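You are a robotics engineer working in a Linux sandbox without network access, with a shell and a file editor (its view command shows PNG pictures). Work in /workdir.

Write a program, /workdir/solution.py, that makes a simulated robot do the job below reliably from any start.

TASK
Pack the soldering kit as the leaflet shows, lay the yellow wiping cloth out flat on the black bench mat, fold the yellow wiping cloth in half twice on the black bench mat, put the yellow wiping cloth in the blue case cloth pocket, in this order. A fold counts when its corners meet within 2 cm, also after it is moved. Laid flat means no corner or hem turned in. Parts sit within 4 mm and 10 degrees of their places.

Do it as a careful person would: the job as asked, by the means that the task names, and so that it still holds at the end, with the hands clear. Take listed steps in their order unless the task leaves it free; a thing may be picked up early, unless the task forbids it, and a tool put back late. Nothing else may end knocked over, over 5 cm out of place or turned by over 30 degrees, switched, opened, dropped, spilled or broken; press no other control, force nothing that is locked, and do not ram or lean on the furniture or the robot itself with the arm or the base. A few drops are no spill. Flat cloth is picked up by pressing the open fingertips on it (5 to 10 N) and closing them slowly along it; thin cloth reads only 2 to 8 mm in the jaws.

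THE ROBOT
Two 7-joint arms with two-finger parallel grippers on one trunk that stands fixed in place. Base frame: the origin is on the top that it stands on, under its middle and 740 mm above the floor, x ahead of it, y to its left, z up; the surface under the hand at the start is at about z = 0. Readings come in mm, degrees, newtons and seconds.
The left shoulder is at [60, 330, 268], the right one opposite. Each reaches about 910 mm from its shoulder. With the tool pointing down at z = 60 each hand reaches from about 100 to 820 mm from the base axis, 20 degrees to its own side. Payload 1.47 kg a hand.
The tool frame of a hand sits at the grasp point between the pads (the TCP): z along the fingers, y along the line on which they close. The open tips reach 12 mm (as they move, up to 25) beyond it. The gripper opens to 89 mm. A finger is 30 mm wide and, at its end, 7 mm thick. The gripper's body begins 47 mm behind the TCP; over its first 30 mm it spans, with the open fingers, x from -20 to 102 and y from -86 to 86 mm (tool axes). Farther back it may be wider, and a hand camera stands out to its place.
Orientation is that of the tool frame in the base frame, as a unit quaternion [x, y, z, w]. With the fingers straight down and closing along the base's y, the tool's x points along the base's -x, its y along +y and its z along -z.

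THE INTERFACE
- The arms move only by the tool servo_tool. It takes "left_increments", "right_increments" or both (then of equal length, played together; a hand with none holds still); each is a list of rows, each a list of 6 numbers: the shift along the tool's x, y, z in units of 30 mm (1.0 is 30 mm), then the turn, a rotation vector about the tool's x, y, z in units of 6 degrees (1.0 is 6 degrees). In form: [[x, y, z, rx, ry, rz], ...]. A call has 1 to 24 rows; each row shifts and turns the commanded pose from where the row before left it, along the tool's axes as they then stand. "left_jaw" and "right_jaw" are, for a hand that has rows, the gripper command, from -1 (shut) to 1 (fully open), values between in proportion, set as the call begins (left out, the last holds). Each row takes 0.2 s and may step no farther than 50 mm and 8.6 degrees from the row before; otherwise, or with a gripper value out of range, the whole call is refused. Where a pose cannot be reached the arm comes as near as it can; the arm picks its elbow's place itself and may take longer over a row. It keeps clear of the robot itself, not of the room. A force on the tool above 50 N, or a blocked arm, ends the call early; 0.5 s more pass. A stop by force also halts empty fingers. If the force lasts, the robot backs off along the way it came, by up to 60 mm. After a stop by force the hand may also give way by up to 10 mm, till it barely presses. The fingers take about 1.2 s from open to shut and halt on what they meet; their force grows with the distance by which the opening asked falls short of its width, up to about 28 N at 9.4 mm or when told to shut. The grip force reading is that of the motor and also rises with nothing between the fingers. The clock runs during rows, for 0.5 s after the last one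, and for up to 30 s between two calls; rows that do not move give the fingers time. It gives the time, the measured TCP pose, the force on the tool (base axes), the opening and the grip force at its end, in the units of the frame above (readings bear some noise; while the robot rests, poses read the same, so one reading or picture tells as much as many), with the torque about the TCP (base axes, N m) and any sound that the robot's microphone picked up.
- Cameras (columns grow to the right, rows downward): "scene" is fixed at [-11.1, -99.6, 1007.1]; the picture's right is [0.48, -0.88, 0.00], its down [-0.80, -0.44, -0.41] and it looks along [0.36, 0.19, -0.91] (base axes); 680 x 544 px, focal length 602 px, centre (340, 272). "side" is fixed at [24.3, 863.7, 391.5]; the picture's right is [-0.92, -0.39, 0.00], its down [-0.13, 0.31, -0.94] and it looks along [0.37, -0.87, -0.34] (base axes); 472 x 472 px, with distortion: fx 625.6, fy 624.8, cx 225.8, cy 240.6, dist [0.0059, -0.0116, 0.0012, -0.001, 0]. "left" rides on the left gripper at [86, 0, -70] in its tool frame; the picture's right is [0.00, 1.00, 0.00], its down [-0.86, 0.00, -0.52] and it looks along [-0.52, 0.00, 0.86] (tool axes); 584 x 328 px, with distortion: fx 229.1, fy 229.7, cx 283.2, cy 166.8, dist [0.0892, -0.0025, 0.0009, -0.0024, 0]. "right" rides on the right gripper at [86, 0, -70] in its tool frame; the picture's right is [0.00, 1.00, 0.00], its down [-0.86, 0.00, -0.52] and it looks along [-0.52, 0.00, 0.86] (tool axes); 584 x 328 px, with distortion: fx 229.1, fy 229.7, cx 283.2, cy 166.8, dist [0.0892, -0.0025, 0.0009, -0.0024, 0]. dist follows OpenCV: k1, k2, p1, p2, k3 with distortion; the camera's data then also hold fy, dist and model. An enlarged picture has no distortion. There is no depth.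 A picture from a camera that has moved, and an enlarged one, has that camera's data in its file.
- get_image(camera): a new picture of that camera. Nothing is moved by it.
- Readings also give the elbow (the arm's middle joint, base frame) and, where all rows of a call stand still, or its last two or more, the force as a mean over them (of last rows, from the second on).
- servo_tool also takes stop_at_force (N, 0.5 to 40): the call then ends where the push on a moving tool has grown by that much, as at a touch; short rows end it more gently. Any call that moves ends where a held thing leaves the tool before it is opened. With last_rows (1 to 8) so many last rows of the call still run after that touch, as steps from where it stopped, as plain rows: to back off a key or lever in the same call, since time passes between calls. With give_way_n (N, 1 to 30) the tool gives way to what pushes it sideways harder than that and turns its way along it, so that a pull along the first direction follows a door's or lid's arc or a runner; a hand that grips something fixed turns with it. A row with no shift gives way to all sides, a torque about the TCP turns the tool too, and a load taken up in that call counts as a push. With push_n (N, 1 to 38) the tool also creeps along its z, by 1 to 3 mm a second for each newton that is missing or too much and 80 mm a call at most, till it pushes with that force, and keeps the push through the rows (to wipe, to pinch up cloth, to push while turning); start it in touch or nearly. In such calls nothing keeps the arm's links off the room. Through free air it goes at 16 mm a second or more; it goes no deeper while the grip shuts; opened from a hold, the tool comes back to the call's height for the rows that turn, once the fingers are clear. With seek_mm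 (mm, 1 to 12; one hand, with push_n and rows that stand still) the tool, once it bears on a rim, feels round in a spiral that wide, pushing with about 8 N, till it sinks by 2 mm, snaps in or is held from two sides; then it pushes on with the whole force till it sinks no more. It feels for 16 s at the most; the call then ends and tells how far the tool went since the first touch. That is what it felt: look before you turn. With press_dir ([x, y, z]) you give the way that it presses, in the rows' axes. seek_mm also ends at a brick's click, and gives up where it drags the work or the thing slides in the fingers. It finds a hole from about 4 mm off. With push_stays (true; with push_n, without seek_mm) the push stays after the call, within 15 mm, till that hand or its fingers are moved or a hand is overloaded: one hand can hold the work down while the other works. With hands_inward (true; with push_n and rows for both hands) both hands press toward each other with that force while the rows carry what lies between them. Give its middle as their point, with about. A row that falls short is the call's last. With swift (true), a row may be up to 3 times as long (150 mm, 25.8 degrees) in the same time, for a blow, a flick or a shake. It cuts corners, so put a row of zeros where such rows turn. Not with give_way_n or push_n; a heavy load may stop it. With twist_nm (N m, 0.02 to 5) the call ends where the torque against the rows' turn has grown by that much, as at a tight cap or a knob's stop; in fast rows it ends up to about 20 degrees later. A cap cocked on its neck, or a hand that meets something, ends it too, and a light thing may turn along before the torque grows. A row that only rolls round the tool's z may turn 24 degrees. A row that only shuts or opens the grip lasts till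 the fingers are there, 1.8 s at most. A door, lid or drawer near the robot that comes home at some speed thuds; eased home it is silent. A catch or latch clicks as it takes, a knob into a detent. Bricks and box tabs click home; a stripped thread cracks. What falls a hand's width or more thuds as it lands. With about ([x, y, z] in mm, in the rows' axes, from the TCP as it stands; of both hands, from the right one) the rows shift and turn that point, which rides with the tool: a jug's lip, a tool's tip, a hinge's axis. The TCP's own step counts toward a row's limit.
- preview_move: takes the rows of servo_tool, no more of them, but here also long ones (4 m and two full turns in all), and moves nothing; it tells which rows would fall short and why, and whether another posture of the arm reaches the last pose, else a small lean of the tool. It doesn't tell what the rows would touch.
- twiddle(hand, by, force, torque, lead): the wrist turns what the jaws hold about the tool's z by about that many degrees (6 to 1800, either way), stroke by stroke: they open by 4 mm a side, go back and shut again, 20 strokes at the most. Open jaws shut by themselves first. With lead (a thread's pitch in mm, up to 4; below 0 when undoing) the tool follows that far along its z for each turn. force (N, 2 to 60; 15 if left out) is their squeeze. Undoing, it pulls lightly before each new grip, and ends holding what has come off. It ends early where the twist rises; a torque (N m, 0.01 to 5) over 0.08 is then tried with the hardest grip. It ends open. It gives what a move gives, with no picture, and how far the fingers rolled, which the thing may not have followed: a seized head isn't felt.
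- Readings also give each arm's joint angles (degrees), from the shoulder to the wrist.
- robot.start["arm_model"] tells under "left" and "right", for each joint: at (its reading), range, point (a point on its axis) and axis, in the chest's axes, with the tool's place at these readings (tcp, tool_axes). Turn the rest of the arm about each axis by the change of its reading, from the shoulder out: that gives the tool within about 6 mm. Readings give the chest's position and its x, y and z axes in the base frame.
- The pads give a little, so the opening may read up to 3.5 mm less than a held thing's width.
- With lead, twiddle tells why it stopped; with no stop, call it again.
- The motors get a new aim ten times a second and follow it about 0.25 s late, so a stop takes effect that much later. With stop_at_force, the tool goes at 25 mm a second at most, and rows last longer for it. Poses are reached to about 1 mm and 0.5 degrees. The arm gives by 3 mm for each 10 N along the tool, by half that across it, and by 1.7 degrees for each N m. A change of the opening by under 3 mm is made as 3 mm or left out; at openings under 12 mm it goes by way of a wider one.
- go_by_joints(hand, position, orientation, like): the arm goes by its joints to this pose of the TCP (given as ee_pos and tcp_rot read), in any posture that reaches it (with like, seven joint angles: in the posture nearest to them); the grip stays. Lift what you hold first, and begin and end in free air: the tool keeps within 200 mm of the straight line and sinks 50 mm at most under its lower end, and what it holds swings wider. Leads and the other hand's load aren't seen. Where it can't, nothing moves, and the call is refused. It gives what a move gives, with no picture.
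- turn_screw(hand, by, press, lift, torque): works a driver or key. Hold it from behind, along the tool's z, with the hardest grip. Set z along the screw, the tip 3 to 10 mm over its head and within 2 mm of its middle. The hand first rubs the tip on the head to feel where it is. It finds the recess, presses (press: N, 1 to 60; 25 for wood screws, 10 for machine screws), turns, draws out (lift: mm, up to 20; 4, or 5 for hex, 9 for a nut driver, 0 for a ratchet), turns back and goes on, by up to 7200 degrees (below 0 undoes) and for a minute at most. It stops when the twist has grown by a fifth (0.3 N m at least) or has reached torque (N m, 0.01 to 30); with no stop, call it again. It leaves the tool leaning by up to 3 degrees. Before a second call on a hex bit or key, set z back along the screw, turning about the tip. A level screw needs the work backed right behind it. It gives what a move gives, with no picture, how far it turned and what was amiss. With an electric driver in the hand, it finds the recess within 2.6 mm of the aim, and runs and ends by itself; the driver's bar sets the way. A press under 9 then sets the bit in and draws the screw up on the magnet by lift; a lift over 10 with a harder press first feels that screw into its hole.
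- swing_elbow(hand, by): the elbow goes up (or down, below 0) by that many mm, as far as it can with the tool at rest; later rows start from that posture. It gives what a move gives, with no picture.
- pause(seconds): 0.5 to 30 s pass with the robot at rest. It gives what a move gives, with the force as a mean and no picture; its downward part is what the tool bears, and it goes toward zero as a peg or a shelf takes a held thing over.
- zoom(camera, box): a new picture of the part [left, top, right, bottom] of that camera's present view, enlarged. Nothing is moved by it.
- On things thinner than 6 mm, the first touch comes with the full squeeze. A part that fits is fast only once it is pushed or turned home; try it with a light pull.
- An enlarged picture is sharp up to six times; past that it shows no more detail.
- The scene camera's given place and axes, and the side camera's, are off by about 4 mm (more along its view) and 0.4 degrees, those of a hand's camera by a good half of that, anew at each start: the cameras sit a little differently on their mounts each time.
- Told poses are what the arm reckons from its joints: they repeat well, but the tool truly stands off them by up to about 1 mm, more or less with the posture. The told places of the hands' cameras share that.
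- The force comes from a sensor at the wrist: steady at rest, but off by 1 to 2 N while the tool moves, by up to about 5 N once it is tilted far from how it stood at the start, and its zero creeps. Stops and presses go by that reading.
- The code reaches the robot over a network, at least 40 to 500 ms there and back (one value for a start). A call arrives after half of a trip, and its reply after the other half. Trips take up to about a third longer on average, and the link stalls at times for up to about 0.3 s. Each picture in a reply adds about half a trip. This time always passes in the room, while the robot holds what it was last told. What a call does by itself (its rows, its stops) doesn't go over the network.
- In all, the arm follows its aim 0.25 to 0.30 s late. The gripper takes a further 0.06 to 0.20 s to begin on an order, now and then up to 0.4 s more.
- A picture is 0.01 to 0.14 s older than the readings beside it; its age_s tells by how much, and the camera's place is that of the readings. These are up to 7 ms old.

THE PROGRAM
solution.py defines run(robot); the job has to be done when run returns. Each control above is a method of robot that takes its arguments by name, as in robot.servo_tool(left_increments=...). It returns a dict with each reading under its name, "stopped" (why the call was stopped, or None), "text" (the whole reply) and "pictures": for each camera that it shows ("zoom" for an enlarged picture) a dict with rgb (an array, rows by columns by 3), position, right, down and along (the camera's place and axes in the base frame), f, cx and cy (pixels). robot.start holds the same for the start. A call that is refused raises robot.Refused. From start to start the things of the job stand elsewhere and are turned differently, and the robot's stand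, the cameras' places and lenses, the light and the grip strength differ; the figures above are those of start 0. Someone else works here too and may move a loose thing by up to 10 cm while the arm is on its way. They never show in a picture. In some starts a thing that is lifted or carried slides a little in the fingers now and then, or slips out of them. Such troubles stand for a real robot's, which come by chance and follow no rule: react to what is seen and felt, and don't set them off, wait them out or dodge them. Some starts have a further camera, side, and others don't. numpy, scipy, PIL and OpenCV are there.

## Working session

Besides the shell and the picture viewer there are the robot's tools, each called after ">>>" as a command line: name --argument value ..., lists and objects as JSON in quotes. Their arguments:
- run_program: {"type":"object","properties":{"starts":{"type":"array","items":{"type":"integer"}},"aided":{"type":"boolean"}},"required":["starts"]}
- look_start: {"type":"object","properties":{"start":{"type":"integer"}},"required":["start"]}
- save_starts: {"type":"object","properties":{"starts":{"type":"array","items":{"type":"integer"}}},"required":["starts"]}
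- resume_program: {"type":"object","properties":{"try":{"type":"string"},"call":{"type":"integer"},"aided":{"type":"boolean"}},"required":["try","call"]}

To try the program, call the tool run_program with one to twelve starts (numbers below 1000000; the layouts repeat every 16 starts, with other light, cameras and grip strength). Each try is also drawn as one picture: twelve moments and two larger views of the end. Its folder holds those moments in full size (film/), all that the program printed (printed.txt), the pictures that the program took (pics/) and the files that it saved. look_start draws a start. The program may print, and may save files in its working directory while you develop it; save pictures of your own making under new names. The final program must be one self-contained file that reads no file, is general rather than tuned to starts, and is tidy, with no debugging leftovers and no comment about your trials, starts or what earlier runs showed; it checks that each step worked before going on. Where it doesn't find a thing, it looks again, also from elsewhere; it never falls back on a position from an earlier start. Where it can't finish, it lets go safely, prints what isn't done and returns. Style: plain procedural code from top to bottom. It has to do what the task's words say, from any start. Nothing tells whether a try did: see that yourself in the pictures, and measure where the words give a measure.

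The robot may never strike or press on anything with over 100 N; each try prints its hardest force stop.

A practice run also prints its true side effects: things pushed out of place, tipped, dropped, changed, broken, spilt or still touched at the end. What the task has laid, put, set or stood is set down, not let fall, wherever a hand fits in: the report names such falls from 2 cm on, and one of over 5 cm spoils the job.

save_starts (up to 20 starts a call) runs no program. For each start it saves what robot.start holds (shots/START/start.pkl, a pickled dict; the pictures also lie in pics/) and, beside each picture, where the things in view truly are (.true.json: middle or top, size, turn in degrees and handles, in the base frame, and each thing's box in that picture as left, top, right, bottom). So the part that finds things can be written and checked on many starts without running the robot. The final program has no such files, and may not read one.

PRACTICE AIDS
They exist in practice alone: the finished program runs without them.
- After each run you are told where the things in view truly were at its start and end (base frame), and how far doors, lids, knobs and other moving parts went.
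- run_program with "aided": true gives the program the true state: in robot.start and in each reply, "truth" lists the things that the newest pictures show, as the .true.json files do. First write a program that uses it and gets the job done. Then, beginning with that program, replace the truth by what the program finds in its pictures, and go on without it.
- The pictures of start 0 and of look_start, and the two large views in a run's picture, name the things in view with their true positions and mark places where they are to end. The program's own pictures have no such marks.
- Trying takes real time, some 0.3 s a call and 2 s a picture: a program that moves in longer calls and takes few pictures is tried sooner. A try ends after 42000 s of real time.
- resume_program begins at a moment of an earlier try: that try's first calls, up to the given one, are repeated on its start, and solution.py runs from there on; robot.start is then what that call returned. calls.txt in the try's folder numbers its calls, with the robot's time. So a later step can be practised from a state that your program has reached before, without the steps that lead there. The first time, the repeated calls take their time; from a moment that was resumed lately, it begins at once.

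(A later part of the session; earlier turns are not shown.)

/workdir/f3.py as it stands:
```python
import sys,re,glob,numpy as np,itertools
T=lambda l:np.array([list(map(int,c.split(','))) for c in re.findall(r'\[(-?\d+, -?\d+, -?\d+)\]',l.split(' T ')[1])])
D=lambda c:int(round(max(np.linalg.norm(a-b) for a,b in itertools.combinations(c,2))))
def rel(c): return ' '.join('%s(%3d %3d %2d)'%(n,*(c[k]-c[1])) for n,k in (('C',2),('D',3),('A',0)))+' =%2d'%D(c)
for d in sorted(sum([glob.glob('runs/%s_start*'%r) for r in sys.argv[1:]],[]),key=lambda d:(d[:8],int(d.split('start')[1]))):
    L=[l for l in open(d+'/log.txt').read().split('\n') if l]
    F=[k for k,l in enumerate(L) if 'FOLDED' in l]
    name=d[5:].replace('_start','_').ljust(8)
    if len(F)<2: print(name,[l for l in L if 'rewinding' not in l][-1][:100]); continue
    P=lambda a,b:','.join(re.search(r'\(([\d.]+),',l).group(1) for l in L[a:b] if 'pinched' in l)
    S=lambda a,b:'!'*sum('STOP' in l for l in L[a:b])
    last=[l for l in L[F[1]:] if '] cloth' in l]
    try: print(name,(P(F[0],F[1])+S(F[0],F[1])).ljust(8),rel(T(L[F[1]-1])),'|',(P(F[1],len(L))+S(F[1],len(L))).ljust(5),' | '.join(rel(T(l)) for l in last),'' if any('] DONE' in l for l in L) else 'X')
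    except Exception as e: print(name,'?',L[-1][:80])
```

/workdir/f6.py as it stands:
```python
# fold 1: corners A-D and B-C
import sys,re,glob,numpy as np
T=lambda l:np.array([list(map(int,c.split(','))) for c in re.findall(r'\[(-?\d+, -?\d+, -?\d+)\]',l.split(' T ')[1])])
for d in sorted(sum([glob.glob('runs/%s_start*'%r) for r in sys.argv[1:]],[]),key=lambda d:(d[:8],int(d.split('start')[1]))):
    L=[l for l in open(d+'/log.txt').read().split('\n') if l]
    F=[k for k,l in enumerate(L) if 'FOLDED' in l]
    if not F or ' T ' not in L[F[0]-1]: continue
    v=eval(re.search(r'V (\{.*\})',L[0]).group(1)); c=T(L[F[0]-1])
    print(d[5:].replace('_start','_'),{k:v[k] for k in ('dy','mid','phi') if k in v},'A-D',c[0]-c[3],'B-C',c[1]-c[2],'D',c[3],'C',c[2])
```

```bash
cd /workdir && ls && cp -r src bak/src_051 && wc -c src/*.py && cat src/g_cloth.py
```

```text
bak
build.sh
cl.sh
cl2.sh
cl3.sh
cl4.sh
cl5.sh
col.py
dev.py
dry.py
e0.py
e1.py
e10.py
e11.py
e12.py
e13.py
e14.py
e1c.py
e2.py
e3.py
e4.py
e5.py
e6.py
e7.py
e8.py
e9z.py
ed.py
ex.sh
exp.py
f1.py
f3.py
f4.py
f5.py
f6.py
f7.py
f8.py
fitcase.py
go.sh
h14.py
lib0.py
mock.py
mont.py
p1.py
p2.py
pics
plan.py
qc.py
res.sh
rr.py
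runs
shots
show.sh
solution.py
sp.py
spc.sh
src
st.sh
start0
t1.py
t10.py
t11.py
t2.py
t20.py
t21.py
t22.py
t23.py
t24.py
t25.py
t26.py
t27.py
t28.py
t3.py
t30.py
t31.py
t32.py
t33.py
t34.py
t35.py
t36.py
t4.py
t40.py
t41.py
t42.py
t43.py
t44.py
t45.py
t5.py
t50.py
t51.py
t52.py
t53.py
t54.py
t6.py
t60.py
t61.py
t62.py
t7.py
t8.py
t9.py
truth.py
v
vis0.py
 5140 src/a_head.py
10746 src/b_vision.py
 8470 src/c_find.py
11932 src/d_motion.py
 8326 src/e_look.py
18408 src/f_pack.py
22274 src/g_cloth.py
 1123 src/y_run.py
 2153 src/z_dev.py
88572 total


# ---------------------------------------------------------------- seeing the cloth

# Places on the cloth are (x, y) in the mat's frame.
CLOTH_DEPTH, CLOTH_WIDTH = 275, 335
PRESSED_LAYER = .75
FINGERS_PUSH = 8
NEAR_LEFT, NEAR_RIGHT, FAR_RIGHT, FAR_LEFT = range(4)
CORNER_SIGNS = np.array([[-1, 1], [-1, -1], [1, -1], [1, 1]])
POCKET_X = (HIGH_FOAM_X[1], CASE_HALF[0] - CASE_WALL)


def off_mat(job, places, height):
    """Places in the mat's frame, as points of the base frame."""
    places = np.asarray(places, float)
    return apply(job['mat'], np.concatenate([places, np.full(places.shape[:-1] + (1,), height)], -1))


def cloth_rim(job, view):
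    """The rim of the largest patch that has the hue of the yellow on the mat and in the case, or None."""
    near, right = -MAT_HALF[0] - 60, -2 * MAT_HALF[1]
    x, y = np.mgrid[near:-near, right:MAT_HALF[1] + 2 * CASE_HALF[1] + 60]
    pixels = project(view, off_mat(job, np.dstack([x, y]), 4))
    yellow = (sample(mask(view, 'yellow'), pixels) > .5) & in_view(view, pixels)
    hue, likely = sample(cv2.cvtColor(view['rgb'], cv2.COLOR_RGB2HSV)[..., 0], pixels), yellow & (y > -MAT_HALF[1])
    if likely.sum() < 3000:
        return None
    plan = (yellow & (np.abs(hue - np.median(hue[likely])) < 5.5)).astype(np.uint8)
    for operation in (cv2.MORPH_CLOSE, cv2.MORPH_OPEN):
        plan = cv2.morphologyEx(plan, operation, np.ones((5, 5)))
    rim = max(cv2.findContours(plan, cv2.RETR_EXTERNAL, cv2.CHAIN_APPROX_NONE)[0], key=cv2.contourArea, default=None)
    return None if rim is None or cv2.contourArea(rim) < 10000 else rim[:, 0, ::-1] + [near, right * 1.0]


def look_at_cloth(job):
    """The cloth's rim as seen from above, with the hands out of the way."""
    park(job)
    rim = cloth_rim(job, take(job, 'scene'))
    if rim is not None:
        rim = cloth_rim(job, take(job, 'scene', off_mat(job, np.r_[rim - 25, rim + 25], 5)))
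    for view in lookouts(job) if rim is None else ():
        rim = cloth_rim(job, view)
        if rim is not None:
            break
    if rim is None:
        raise Unfinished('the cloth was not found')
    log('cloth', corners_of(rim).astype(int).tolist(), '%.3f' % share_of(rim), truth_cloth(job))
    return rim


def corners_of(rim):
    return rim[(rim @ CORNER_SIGNS.T).argmax(0)]


def side_length(rim, first, second):
    corners = corners_of(rim)
    return np.linalg.norm(corners[first] - corners[second])


def share_of(rim):
    """The area within the rim, as a share of the whole cloth's."""
    return cv2.contourArea(rim.astype(np.float32)) / (CLOTH_DEPTH * CLOTH_WIDTH)


def hem_at(rim, first, second, inset):
    """The place on the side between two corners that lies inset from the first, and the way into the cloth there."""
    start, end = (rim @ CORNER_SIGNS.T).argmax(0)[[first, second]]
    ring, end = np.roll(rim, -start, 0), (end - start) % len(rim)
    side = ring[:end + 1] if end < len(rim) / 2 else np.r_[ring[:1], ring[:end - 1:-1]]
    near = side[np.argsort(np.abs(np.linalg.norm(side - side[0], axis=1) - inset))[:28]]
    place = near.mean(0)
    inward = np.linalg.svd(near - place)[2][1]
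    return place, inward * np.sign(inward @ (rim.mean(0) - place))


def middle_of(rim, first, second, along):
    """The place along a folded side that begins at the first corner, and the way into the cloth square to that side."""
    corners = corners_of(rim)
    place = hem_at(rim, first, second, along)[0]
    inward = unit(corners[second] - corners[first]) @ [[0, 1], [-1, 0]]
    return place, inward * np.sign(inward @ (rim.mean(0) - place))


def are_corners_out(rim):
    """Whether the rim has four square corners; one that is turned in shows as blunt."""
    tips = (rim @ CORNER_SIGNS.T).argmax(0)
    before, after = (unit(rim[(tips + steps) % len(rim)] - rim[tips]) for steps in (-25, 25))
    log('  corners', np.degrees(np.arccos((before * after).sum(1))))
    return ((before * after).sum(1) > math.cos(math.radians(118))).all()


def is_on_mat(rim):
    return (np.abs(rim) < np.add(MAT_HALF, 3)).all()


# ---------------------------------------------------------------- handling the cloth

INWARD = {'left': 90, 'right': -90}


def tips_at(job, hand, place, height, yaw, width=0, slant=(0, 0)):
    """The stance with the fingertips' middle over a place and their lowest point at a height.

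    The wrist leans by the slant along x and y, and also away from its own shoulder if it is close to that.
    """
    place = off_mat(job, place, height)
    x, y = stretch(hand, place)
    ahead = math.degrees(math.asin(np.clip((math.sqrt(max(0, 245 ** 2 - y * y)) - x) / WRIST, 0, .7)))
    lean = Rotation.from_rotvec([-slant[1], slant[0] + ahead, 0], degrees=True).as_matrix()
    rotation = job['mat'][:3, :3] @ lean @ turn('z', yaw) @ DOWN
    place[2] += FINGER_HALF * abs(rotation[2, 0]) + (width / 2 + 7) * abs(rotation[2, 1])
    return stance_of(frame(place - rotation[:, 2] * tip_reach(width), rotation), hand)


def yaw_along(way, near):
    """The yaw, near a given one, at which the fingers close along a way."""
    return (math.degrees(math.atan2(-way[0], way[1])) - near + 90) % 180 - 90 + near


def sweep(job, legs, **options):
    """Takes the hands through legs, each a number of rows and their stances. Returns whether they got through."""
    paths = {hand: [stance(job, hand)] for hand in legs[0][1]}
    for rows, goals in legs:
        spans = [np.abs(goals[hand] - path[-1]) for hand, path in paths.items()]
        rows = max(rows, *(math.ceil(max(np.linalg.norm(span[:3]) / 45, span[3:].sum() / 7.5)) for span in spans))
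        for hand, path in paths.items():
            path += list(np.linspace(path[-1], goals[hand], rows + 1)[1:])
    through = not follow(job, {hand: path[1:] for hand, path in paths.items()}, **options) and arrived(job, legs[-1][1])
    if not through:
        log('  OFF', job['reading']['stopped'], {hand: stance(job, hand) - goal for hand, goal in legs[-1][1].items()})
    return through


def is_clear_of_case(job, goal, width):
    return gap(pose_of(goal), hand_boxes(width), apply(job['case'], case_surface())) > 6.5


def come_over(job, goals, width):
    """Brings the hands from above to these stances. Returns whether they got there."""
    if not all(is_clear_of_case(job, goal + 8 * UP, width) for goal in goals.values()):
        log('  TOO NEAR the case')
        return False
    set_jaws(job, goals, width)
    for lift, speed in ((150, 220), (25, 220), (0, 100)):
        lifted = {hand: goal + lift * UP for hand, goal in goals.items()}
        if move(job, lifted, speed) or not arrived(job, lifted):
            log('  OFF', lift, job['reading']['stopped'], {hand: stance(job, hand) - goal for hand, goal in lifted.items()})
            return False
    return True


def release(job, goals, width):
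    """Opens the fingers on the way to these stances and lifts them off the cloth."""
    sweep(job, [(3, goals), (1, goals)], **jaws(goals, width))
    lift_off(job, goals)


def lay_hem(job, hand, place, way, yaw, floor, width, stroke):
    """Lowers a pinched hem at a place, opens with the rear finger staying there and strokes the hem out along a way."""
    def at(ahead, height, opened=width):
        return {hand: tips_at(job, hand, place + ahead * way, floor + height, yaw, opened)}
    ahead = width / 2 - 2
    stroke = next((each for each in range(stroke, 0, -2) if is_clear_of_case(job, at(ahead + each, 14)[hand], width)), 0)
    log('  stroke', stroke)
    sweep(job, [(3, at(0, 15, 0))])
    sweep(job, [(3, at(ahead, 12)), (1, at(ahead, 12))], **jaws([hand], width))
    if stroke:
        sweep(job, [(6, at(ahead + stroke, 14))])
    lift_off(job, [hand])


def let_cloth_go(job, hands):
    """Breaks off a step: lowers what the hands still hold onto the mat and opens them."""
    if any(1.2 < opening(job, hand) < 15 and stance(job, hand)[2] > 70 for hand in hands):
        move(job, {hand: stance(job, hand) + (60 - stance(job, hand)[2]) * UP for hand in hands}, stop_at_force=6)
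    set_jaws(job, hands, 55)
    lift_off(job, hands)


def better_hand(job, place):
    return min(HANDS, key=lambda hand: abs(np.linalg.norm(stretch(hand, off_mat(job, place, 0))) - 450))


def drag(job, place, way, height=8):
    """Presses on the cloth with the shut fingers of the better placed hand and draws it along."""
    hand = better_hand(job, place)
    yaw = 0 if place[0] > 0 else 180 * SIDE[hand]
    if come_over(job, {hand: tips_at(job, hand, place, height, yaw)}, 0):
        hold_still(job, [hand], 4, push_n=5)
        step = np.r_[job['mat'][:3, :2] @ way, 0, 0, 0] / 10
        stopped = follow(job, {hand: stance(job, hand) + np.outer(range(1, 11), step)}, push_n=5)
        log('  drag', hand, way, stopped)
    lift_off(job, [hand])


def empty_hands(job, hands):
    """Tightens slack pinches. Returns the hands that hold no cloth."""
    slack = [hand for hand in hands if job['reading'][hand + '_grasp_force'] < 12]
    if slack:
        set_jaws(job, slack, max(opening(job, hand) for hand in slack) + 4)
        set_jaws(job, slack, 0)
    log('  shut', len(slack), [(opening(job, hand), job['reading'][hand + '_grasp_force']) for hand in hands])
    return [hand for hand in hands if opening(job, hand) < 1.2]


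def lift_pinch(job, hands):
    """Lifts the pinches a little. Returns whether each hand holds cloth."""
    move(job, {hand: stance(job, hand) + 14 * UP for hand in hands}, 60)
    log('  pinched', 0, [(opening(job, hand), job['reading'][hand + '_grasp_force']) for hand in hands])
    return all(opening(job, hand) > 1.2 for hand in hands)


def finger_loads(job, hand, free, inward):
    """How hard the inner and the outer finger press down, against a reading taken in free air."""
    rotation, width = tool(job, hand)[:3, :3], opening(job, hand)
    force, torque = (np.subtract(job['reading'][hand + key], free[hand + key]) @ rotation for key in ('_force', '_ft_torque'))
    excess = -(1000 * torque[0] + tip_reach(width) * force[1]) / (width / 2 + 3.5) * np.sign(rotation[:2, 1] @ inward)
    return (excess - force[2]) / 2, (-excess - force[2]) / 2


def pinch_hems(job, hems, yaws, layers, reach):
    """Each hand pins the cloth a reach from a hem with one finger and gathers it with the other. Returns whether all hold it.

    The fingers close in steps. After each, the hand's height and lean are set so that both go on pressing alike,
    unless the mat's edge lies between them.
    """
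    wide, heights, rises, level = reach + 5.5 + .5 * layers, {}, {}, {}
    for hand, (place, inward) in hems.items():
        inner, outer = (np.abs(place + np.outer([reach, reach - wide - 2], inward)) < MAT_HALF).all(1)
        heights[hand], level[hand] = MAT_TOP * inner - 2, inner == outer
        rises[hand] = (PRESSED_LAYER * layers + .4) * level[hand]

    def stances(width, lift=0):
        return {hand: tips_at(job, hand, place + (reach - max(width, 6) / 2) * inward, heights[hand] + lift,
                              yaw_along(inward, yaws[hand]), width,
                              -math.degrees(math.atan(rises[hand] / (max(width, 8) + 7))) * inward)
                for hand, (place, inward) in hems.items()}
    aims = stances(wide, 6 + layers)
    if not come_over(job, aims, wide):
        return False
    free, notes = job['reading'], []
    for width in (wide, wide, *np.linspace(wide, 12, round(wide / 8)), 0):
        goals, count = stances(width, V['ease'] * (width == 0)), 2 if width in (wide, 0) else 1
        rows = {hand + '_increments': rows_through(np.linspace(aims[hand], goals[hand], count + 1)) for hand in hems}
        job['reading'], aims = job['robot'].servo_tool(**rows, **jaws(hems, width)), goals
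        if 'left the tool' not in (job['reading']['stopped'] or 'left the tool'):
            log('  STOP in pinch', notes, job['reading']['stopped'][:70])
            return False
        for hand, (_, inward) in hems.items():
            inner, outer = finger_loads(job, hand, free, inward)
            notes.append('%.0f:%.0f/%.0f%s' % (opening(job, hand), inner, outer, '!' * bool(job['reading']['stopped'])))
            heights[hand] += .25 * np.clip(inner + outer - FINGERS_PUSH, -8, 8)
            rises[hand] += .1 * np.clip(inner - outer, -8, 8) * (width > 20 and level[hand])
    log('  loads', ' '.join(notes), np.array(list(rises.values())))
    return not empty_hands(job, hems) and lift_pinch(job, hems)


def pinch_face(job, places, yaws, width):
    """With both fingers on the cloth, each hand gathers a crease. Returns whether all hold it."""
    hands = list(places)
    for push in (7, 10, 12):
        if not come_over(job, {hand: tips_at(job, hand, places[hand], 7, yaws[hand], width) for hand in hands}, width):
            return False
        hold_still(job, hands, 3, push_n=push)
        hold_still(job, hands, 3, push_n=push, **jaws(hands, 0))
        hands = empty_hands(job, hands)
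        if not hands:
            return lift_pinch(job, places)
        move(job, {hand: stance(job, hand) + 30 * UP for hand in hands}, 100)
    return False


def pair_at(job, half, x, y, height, width=0):
    """Both hands' stances, half a span to either side of a place."""
    return {hand: tips_at(job, hand, (x, y + SIDE[hand] * half), height, INWARD[hand], width) for hand in HANDS}


# ---------------------------------------------------------------- laying out, folding and stowing the cloth

def spread_far_hem(job, rim):
    """Draws the far left corner out till the far hem has its whole length."""
    for along, inset in ((21, 4), (18, 0), (21, -3), (30, 1), (16, 9)):
        lack = CLOTH_WIDTH - side_length(rim, FAR_LEFT, FAR_RIGHT)
        if lack < 12:
            break
        place, inward = hem_at(rim, FAR_LEFT, NEAR_LEFT, along)
        drag(job, place + inset * inward, (-8, min(lack, 130) + 15))
        rim = look_at_cloth(job)
    if side_length(rim, FAR_LEFT, FAR_RIGHT) < 290:
        raise Unfinished('the cloth could not be spread')
    return rim


def hang_and_lay(job, rim, reach):
    """Lifts the cloth by its far hem till it hangs, and lays it down from its near hem on."""
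    spare = np.clip((side_length(rim, FAR_LEFT, FAR_RIGHT) - 286) / 42, 0, 1)
    insets = [18 + spare * (inset - 18) for inset in V['insets']]
    hems = {'left': hem_at(rim, FAR_LEFT, FAR_RIGHT, insets[0]), 'right': hem_at(rim, FAR_RIGHT, FAR_LEFT, insets[1])}
    left, right = (hems[hand][0] for hand in HANDS)
    at = functools.partial(pair_at, job, np.linalg.norm(left - right) / 2 - 1)
    start, y = (left[1] + right[1]) / 2, (insets[1] - insets[0]) / 2 - 3
    hang, end, width = CLOTH_DEPTH + 8 - reach, 150 - reach, 39 + reach / 2
    if (pinch_hems(job, hems, INWARD, 1, reach)
            and sweep(job, [(4, at(end - 47, start, 110)), (7, at(-12, start, hang + 35)), (6, at(-42, y, hang + 35)),
                            (5, at(-144, y, hang + 25)), (2, at(-144, y, hang + 20))])
            and sweep(job, [(2, at(-134, y, hang - 3)), (12, at(end - 55, y, 50)), (5, at(end, y, 20))])):
        release(job, at(end + 8 + (reach - 35) * 2 / 3, y, 20, width), width)
    else:
        let_cloth_go(job, HANDS)


def smooth_out(job, rim):
    """Draws corners outward till no side of the cloth falls short. Returns the new rim."""
    sides = ((NEAR_RIGHT, NEAR_LEFT, CLOTH_WIDTH - 6), (FAR_LEFT, FAR_RIGHT, CLOTH_WIDTH - 6),
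             (NEAR_LEFT, FAR_LEFT, CLOTH_DEPTH - 9), (NEAR_RIGHT, FAR_RIGHT, CLOTH_DEPTH - 9))
    for inset in (10, 6, 2, 8):
        lack, corner, opposite = max((full - side_length(rim, *ends), *ends) for *ends, full in sides)
        if not 6 < lack < 70:
            break
        corners = corners_of(rim)
        way = unit(corners[corner] - corners[opposite])
        inside = -CORNER_SIGNS[corner] * (np.array([22, inset]) if abs(way[1]) > .7 else [inset + 8, 12])
        drag(job, corners[corner] + inside, (lack + 16) * way)
        rim = look_at_cloth(job)
    return rim


def is_flat(rim):
    sides = np.array([side_length(rim, corner, (corner + 1) % 4) for corner in range(4)])
    whole = share_of(rim) > .95 and (sides > np.tile([CLOTH_WIDTH - 18, CLOTH_DEPTH - 18], 2)).all()
    return are_corners_out(rim) and whole and is_on_mat(rim)


def lay_flat(job):
    """Returns the rim of the cloth that lies flat on the mat."""
    rim = look_at_cloth(job)
    for reach in (V['reach1'], 33):
        hang_and_lay(job, spread_far_hem(job, rim), reach)
        rim = look_at_cloth(job)
        if share_of(rim) > .85:
            rim = smooth_out(job, rim)
        if is_flat(rim):
            return rim
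    raise Unfinished('the cloth does not lie flat')


def hang_and_double(job, rim, width):
    """Lifts the cloth by its midline till both halves hang, and lays it down from its hems on."""
    places = {'left': hem_at(rim, NEAR_LEFT, FAR_LEFT, CLOTH_DEPTH / 2 - V['mid'])[0] - (0, 21),
              'right': hem_at(rim, NEAR_RIGHT, FAR_RIGHT, CLOTH_DEPTH / 2 - V['mid'])[0] + (0, 25)}
    across = places['left'] - places['right']
    at = functools.partial(pair_at, job, np.linalg.norm(across) / 2 - 1)
    hang, x, y, end = (CLOTH_DEPTH - width) / 2, -32, -2, -2 + V['dy']
    if (pinch_face(job, places, {hand: yaw_along(across, 0) + INWARD[hand] for hand in HANDS}, width)
            and sweep(job, [(8, at((places['left'][0] + places['right'][0]) / 2, 0, hang + 25)),
                            (4, at(x, y, hang + 25)), (2, at(x, y, hang + 20))])
            and sweep(job, [(2, at(x + 13, y, hang - 3)), (8, at(x + hang - 18, end, 35)), (4, at(x + hang + 22, end, 12))])):
        release(job, at(x + hang + 37, end, 11, width + 3), width + 3)
    else:
        let_cloth_go(job, HANDS)


def length_of(rim, along):
    """How long the doubled cloth is, at some distance from its near side."""
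    return np.linalg.norm(hem_at(rim, NEAR_RIGHT, FAR_RIGHT, along)[0] - hem_at(rim, NEAR_LEFT, FAR_LEFT, along)[0])


def turn_over(job, rim, grip, first_rim):
    """Takes the doubled cloth by its right end, carries that in an arc onto the left end and strokes it down.

    What the cloth has lost in length since it was first seen lies gathered at that end already.
    """
    along, reach = grip
    start, inward = middle_of(rim, NEAR_RIGHT, FAR_RIGHT, along)
    gathered = np.clip(length_of(first_rim, along) - length_of(rim, along), 0, 30)
    log('  length', gathered, reach)
    corners = corners_of(rim)
    way = unit(corners[FAR_LEFT] - corners[FAR_RIGHT])
    first = start + (reach - 3) * inward
    last = corners[NEAR_LEFT] + (along + V['dx']) * way[::-1] * [1, -1] - (reach + gathered + V['short']) * way
    yaws = yaw_along(inward, 0), yaw_along(way, 0)

    def at(share):
        place = first + (1 - math.cos(math.pi * share)) / 2 * (last - first)
        height = 17 + 90 * abs(math.sin(math.pi * share)) ** 1.3
        return {'right': tips_at(job, 'right', place, height, np.interp(share, (0, 1), yaws))}
    if not pinch_hems(job, {'right': (start, inward)}, {'right': 0}, 2, reach):
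        let_cloth_go(job, ['right'])
    elif log('  up', truth_cloth(job, 'right')) or not 2.7 < opening(job, 'right') < V['jam']:
        lay_hem(job, 'right', first - 4 * inward, -inward, yaws[0], MAT_TOP, reach + 6, 0)
    elif sweep(job, [(1, at(step / 20)) for step in range(1, 21)]) and not log('  held', last, truth_cloth(job, 'right')):
        lay_hem(job, 'right', last, way, yaws[1], MAT_TOP, min(42, reach + 4), 20)
    else:
        let_cloth_go(job, ['right'])


def fold(job, rim, act, grips):
    """Has the cloth folded in half, with one of these grips. Returns its new rim."""
    before = share_of(rim)
    for grip in grips:
        act(job, rim, grip)
        rim = look_at_cloth(job)
        if share_of(rim) < .8 * before:
            break
    sides = [side_length(rim, corner, (corner + 1) % 4) for corner in range(4)]
    log('FOLDED', np.array(sides))
    if share_of(rim) > .65 * before:
        raise Unfinished('the cloth is not folded')
    return rim


def pocket_frame(job):
    """The middle of the case's pocket, in the mat's frame."""
    return np.linalg.inv(job['mat']) @ job['case'] @ frame((np.mean(POCKET_X), 0, 0))


def draw_into_pocket(job, rim, grip):
    """Takes the folded cloth by its four hems and draws it over the case's wall into the pocket."""
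    along, reach = grip
    place, inward = middle_of(rim, NEAR_LEFT, FAR_LEFT, along)
    first, pocket = place + (reach - 3) * inward, pocket_frame(job)

    def at(x, y, height):
        return {'left': tips_at(job, 'left', apply(pocket, (x, y, 0))[:2], height, 180 + heading(pocket))}
    x, y, _ = apply(np.linalg.inv(pocket), np.r_[first, 0])
    lane, end, aside, high = along - 70, 70 - reach, 68 - along, V['H']
    if not pinch_hems(job, {'left': (place, inward)}, {'left': 180}, 4, reach):
        let_cloth_go(job, ['left'])
    elif not 4.2 < opening(job, 'left') < V['jam4']:
        lay_hem(job, 'left', first - 4 * inward, -inward, yaw_along(inward, 180), MAT_TOP, reach + 6, 0)
    elif (sweep(job, [(3, at(x, y, 55))]) and not log('  lifted', truth_cloth(job, 'left'))
          and sweep(job, [(7, at(lane + 6 + aside, -160, high)), (4, at(lane + 6 + 1.5 * aside, -100, high)),
                          (7, at(lane + .3 * aside, end - 32, high)), (6, at(lane, end, 26))]) and not log('  in', truth_cloth(job, 'left'))):
        lay_hem(job, 'left', apply(pocket, (lane, end, 0))[:2], pocket[:2, 1], 180 + heading(pocket), CASE_FLOOR, reach + 6, V['S4'])
    else:
        let_cloth_go(job, ['left'])


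def stow(job, rim):
    for grip in ((V['along4'], V['reach4']), (90, 40)):
        draw_into_pocket(job, rim, grip)
        rim = look_at_cloth(job)
        local = apply(np.linalg.inv(pocket_frame(job)), np.c_[rim, np.zeros(len(rim))])
        if (np.abs(local[:, :2]) < [np.ptp(POCKET_X) / 2 + 8, CASE_HALF[1] + 12]).all():
            log('STOWED')
            return
        if not is_on_mat(rim):
            break
    raise Unfinished('the cloth is not in the pocket')


def fold_and_stow(job):
    survey_mat(job)
    rim = fold(job, lay_flat(job), hang_and_double, (41, 45, 38))
    grips = (66, V['reach2']), (84, 36), (50, 44)
    stow(job, fold(job, rim, functools.partial(turn_over, first_rim=rim), grips))
```

```bash
cd /workdir && python3 f3.py 051; python3 f6.py 051; cat cl5.sh
```

```text
051_2688 10.4,3.2 C(  7  -8  3) D( 18   3 -3) A(  7   0 -3) =18 | 9.6   C(  1  -8  3) D( 13  -3 -2) A(  6  -1 -2) =14 
051_2707 [3645 1037.2 #520] NOT DONE the cloth does not lie flat
051_2725 5.3      C( 22 -15  9) D(  4 -10 -12) A( -2  -5 -8) =31 | 9.1   C( 13 -12 24) D(-23 -124 28) A( -3 -13 -5) =129 
051_2747 [2554 699.5 #415] NOT DONE the cloth does not lie flat
051_2767 5.6      C( 18  -9 11) D( 12 -20 -2) A(  2 -12 -1) =23 | 3.3   C(  7  -7  3) D(  1 -26 -2) A( -9 -17  0) =26 X
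051_2776 3.2      C(  2  -3  5) D(  6 -17 -6) A( -2 -11 -5) =19 | 7.2   C( -3  -8  2) D(-21 -133 28) A( -4 -16 -2) =138 X
051_2797 4.3      C(  0  -8  3) D( -3 -13 -2) A( -7  -7 -1) =13 | 6.1   C( -4 -12  4) D(-22 -107 29) A( -4  -7  0) =113 
051_2814 4.4      C(-18  18 -6) D(-12  40 -35) A(-15  35 -29) =54 | 2.1,8.5 C(-39   0 -13) D(-29   6 -36) A(-33   3 -25) =47 | C(-49 -87 37) D( -6 -147  0) A(-39 -28  6) =147 
051_2818 5.1      C(  2 -10  8) D(  0 -13 -6) A( -3 -10 -2) =14 | 8.0   C( -2 -12  8) D(-25 -118 35) A( -3 -11 -1) =126 
051_2839 2.3,9.2,3.2 C( -3 -16  7) D( 17   4 -16) A( -1   1 -13) =36 | 7.5   C(-10 -13 10) D( 22  -3 -4) A(  4  -2 -4) =36 
051_2857 10.8,11.2,3.2 C(  8 -12  7) D( 14  -9 -2) A(  4  -3 -1) =17 | 3.6!  C(  6  -8  3) D( 13  -7 -3) A(  7  -1 -2) =15 | C(  2  -5  4) D(  9 -13  0) A( 12  -1  0) =16 X
051_2874 5.2      C(  2 -12 11) D( -1 -18 -6) A( -4 -14 -4) =19 | 8.0   C(  0  -8  9) D(-19 -98 26) A( -2  -9 -2) =103 
051_2688 {'dy': 0, 'mid': 3} A-D [-6  3  5] B-C [-5  4  2] D [ -8 168   3] C [ -11 -169    9]
051_2725 {'dy': 0, 'mid': 3} A-D [-4  8  5] B-C [-25   6  -3] D [-13 164   3] C [  15 -172    6]
051_2767 {'dy': 0, 'mid': 3} A-D [-9  7  1] B-C [-16   0   2] D [ -6 170   3] C [   1 -162   21]
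051_2776 {'dy': 0, 'mid': 3} A-D [-7  8  1] B-C [-2  8  0] D [ -7 165   3] C [ -14 -172    7]
051_2797 {'dy': 0, 'mid': 3} A-D [-3  5  4] B-C [-3  6  2] D [-11 166   3] C [ -13 -171    7]
051_2814 {'dy': 0, 'mid': 3} A-D [-3 -4  7] B-C [21 -6  1] D [-10 167   3] C [ -21 -164   11]
051_2818 {'dy': 0, 'mid': 3} A-D [-4  1  8] B-C [-4  4  1] D [-12 168   3] C [ -11 -171    9]
051_2839 {'dy': 0, 'mid': 3} A-D [-14   4   5] B-C [-1  5  0] D [  1 169   3] C [ -16 -170    5]
051_2857 {'dy': 0, 'mid': 3} A-D [-10   6   4] B-C [-4 10  2] D [ -3 168   3] C [ -12 -171   11]
051_2874 {'dy': 0, 'mid': 3} A-D [-3  3  6] B-C [-4  2  1] D [-12 167   3] C [ -10 -170    6]
#!/bin/sh
# compact cloth log from fold 1 on: cl5.sh RUN starts
r=$1; shift
for s in "$@"; do python3 - $r $s <<'P'
import sys,re,numpy as np
L=open('/workdir/runs/%s_start%s/log.txt'%tuple(sys.argv[1:3])).read().split('\n')
v=eval(L[0].split(' V ')[1]); F=[k for k,l in enumerate(L) if 'FOLDED' in l]
out=[]
for l in L[F[0]-1:] if F else []:
    t=l.split('] ',1)[-1].strip()
    if t.startswith('cloth'):
        c=np.array(eval(t.split(' T ')[1].rsplit(' ',1)[0])) if ' T ' in t else None
        out.append('\n   '+('' if c is None else ' '.join('%s(%d %d %d)'%(n,*p) for n,p in zip('ABCD',c))))
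    elif t.startswith('length'): out.append('g%.0f r%.0f'%tuple(map(float,t.split()[-2:])))
    elif t.startswith('pinched'): out.append('o'+re.search(r'\(([\d.]+)',t).group(1))
    elif t.startswith('shut') and '(0.' in t: out.append('empty')
    elif t.startswith('behind'): out.append('b%.1f'%np.mean([float(x) for x in re.search(r'\[([^\]]*)\]',t).group(1).split()]))
    elif t.startswith('held'): out.append('last'+re.search(r'\[[^\]]*\]',t).group(0))
    elif t.startswith('stroke'): out.append('s'+t.split()[1])
    elif t.startswith('STOP'): out.append('stop:'+('left' if 'held thing' in t else 'FORCE'))
    elif t.startswith(('OFF','TOO','NOT','Trace')): out.append(t[:50])
    elif t.startswith(('FOLDED','STOWED')): out.append(t.split()[0])
print(sys.argv[2],{k:v[k] for k in __import__('os').environ.get('K','reach2').split(',')},' '.join(out))
P
done
```

```bash
cd /workdir && for s in 2688 2725 2776 2797 2818 2839 2874; do echo == $s; awk '/FOLDED/{n++} n>=2' runs/051_start$s/log.txt | grep -E 'loads|pinched|lifted| in |STOP|OFF' | cut -c1-260 | sed 's/^\[[^]]*\]//'; done
```

```text
== 2688
   loads 52:2/2 52:3/6 52:4/5 44:4/3 34:6/3 28:4/4 19:7/1 14:5/3 11:10/2 [3.2]
   pinched 0 [(9.6, 26.4)]
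   lifted T [[-8, 150, 70], [-12, 153, 72], [-19, 134, 84], [1, 149, 59]] 0.21
   in T [[56, 380, 42], [53, 383, 44], [46, 367, 53], [64, 378, 29]] 0.23
== 2725
   loads 64:2/2 64:3/4 64:2/4 57:3/3 48:4/5 40:4/4 33:4/4 26:4/4 19:4/4 14:1/9 10:4/10 [3.1]
   pinched 0 [(9.1, 23.5)]
   lifted T [[-6, 151, 57], [-1, 153, 82], [5, 98, 96], [-9, 163, 3]] 0.21
   in T [[46, 379, 29], [52, 382, 54], [61, 328, 67], [19, 277, 38]] 0.24
== 2776
   loads 65:10/1 65:9/0 64:8/0 56:10/-0 49:9/-0 40:9/-1 34:9/-1 25:10/-0 19:7/1 13:9/-0 11:7/-1 [0.]
   pinched 0 [(7.2, 18.5)]
   lifted T [[-2, 162, 55], [7, 166, 56], [-4, 152, 95], [-6, 166, 3]] 0.23
   in T [[43, 371, 25], [54, 377, 26], [43, 363, 67], [20, 263, 34]] 0.24
 NOT DONE the cloth is not in the pocket
== 2797
   loads 52:1/3 53:2/7 53:6/4 44:3/4 35:4/5 27:4/3 19:3/4 12:1/9 8:-2/8 [2.9]
   pinched 0 [(6.1, 15.9)]
   lifted T [[9, 177, 51], [16, 177, 55], [-7, 147, 89], [-5, 163, 3]] 0.23
   in T [[49, 398, 18], [61, 400, 22], [37, 368, 59], [19, 303, 35]] 0.25
== 2818
   loads 44:2/3 44:2/6 44:4/3 39:5/5 32:4/4 26:4/3 19:3/4 13:2/7 8:-1/10 [3.2]
   pinched 0 [(8.0, 26.1)]
   lifted T [[1, 167, 58], [8, 172, 72], [-11, 139, 92], [2, 164, 3]] 0.22
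   in T [[55, 399, 29], [62, 403, 46], [44, 374, 63], [20, 300, 41]] 0.24
== 2839
   loads 63:3/4 63:3/3 64:3/5 56:3/4 50:4/5 41:4/5 33:6/1 26:3/3 20:4/6 13:4/4 9:10/-0 [3.4]
   pinched 0 [(7.5, 21.6)]
   lifted T [[-12, 137, 72], [-10, 141, 78], [-28, 103, 90], [10, 135, 65]] 0.21
   in T [[44, 370, 42], [46, 375, 48], [28, 334, 59], [65, 368, 35]] 0.21
== 2874
   loads 52:5/0 52:3/5 52:4/2 47:5/3 42:5/6 36:7/4 20:2/3 13:4/2 8:12/16 [4.2]
   pinched 0 [(8.0, 23.0)]
   lifted T [[-9, 164, 57], [2, 170, 71], [0, 160, 82], [-9, 166, 3]] 0.23
   in T [[39, 381, 24], [51, 388, 40], [47, 377, 50], [20, 302, 33]] 0.25
```

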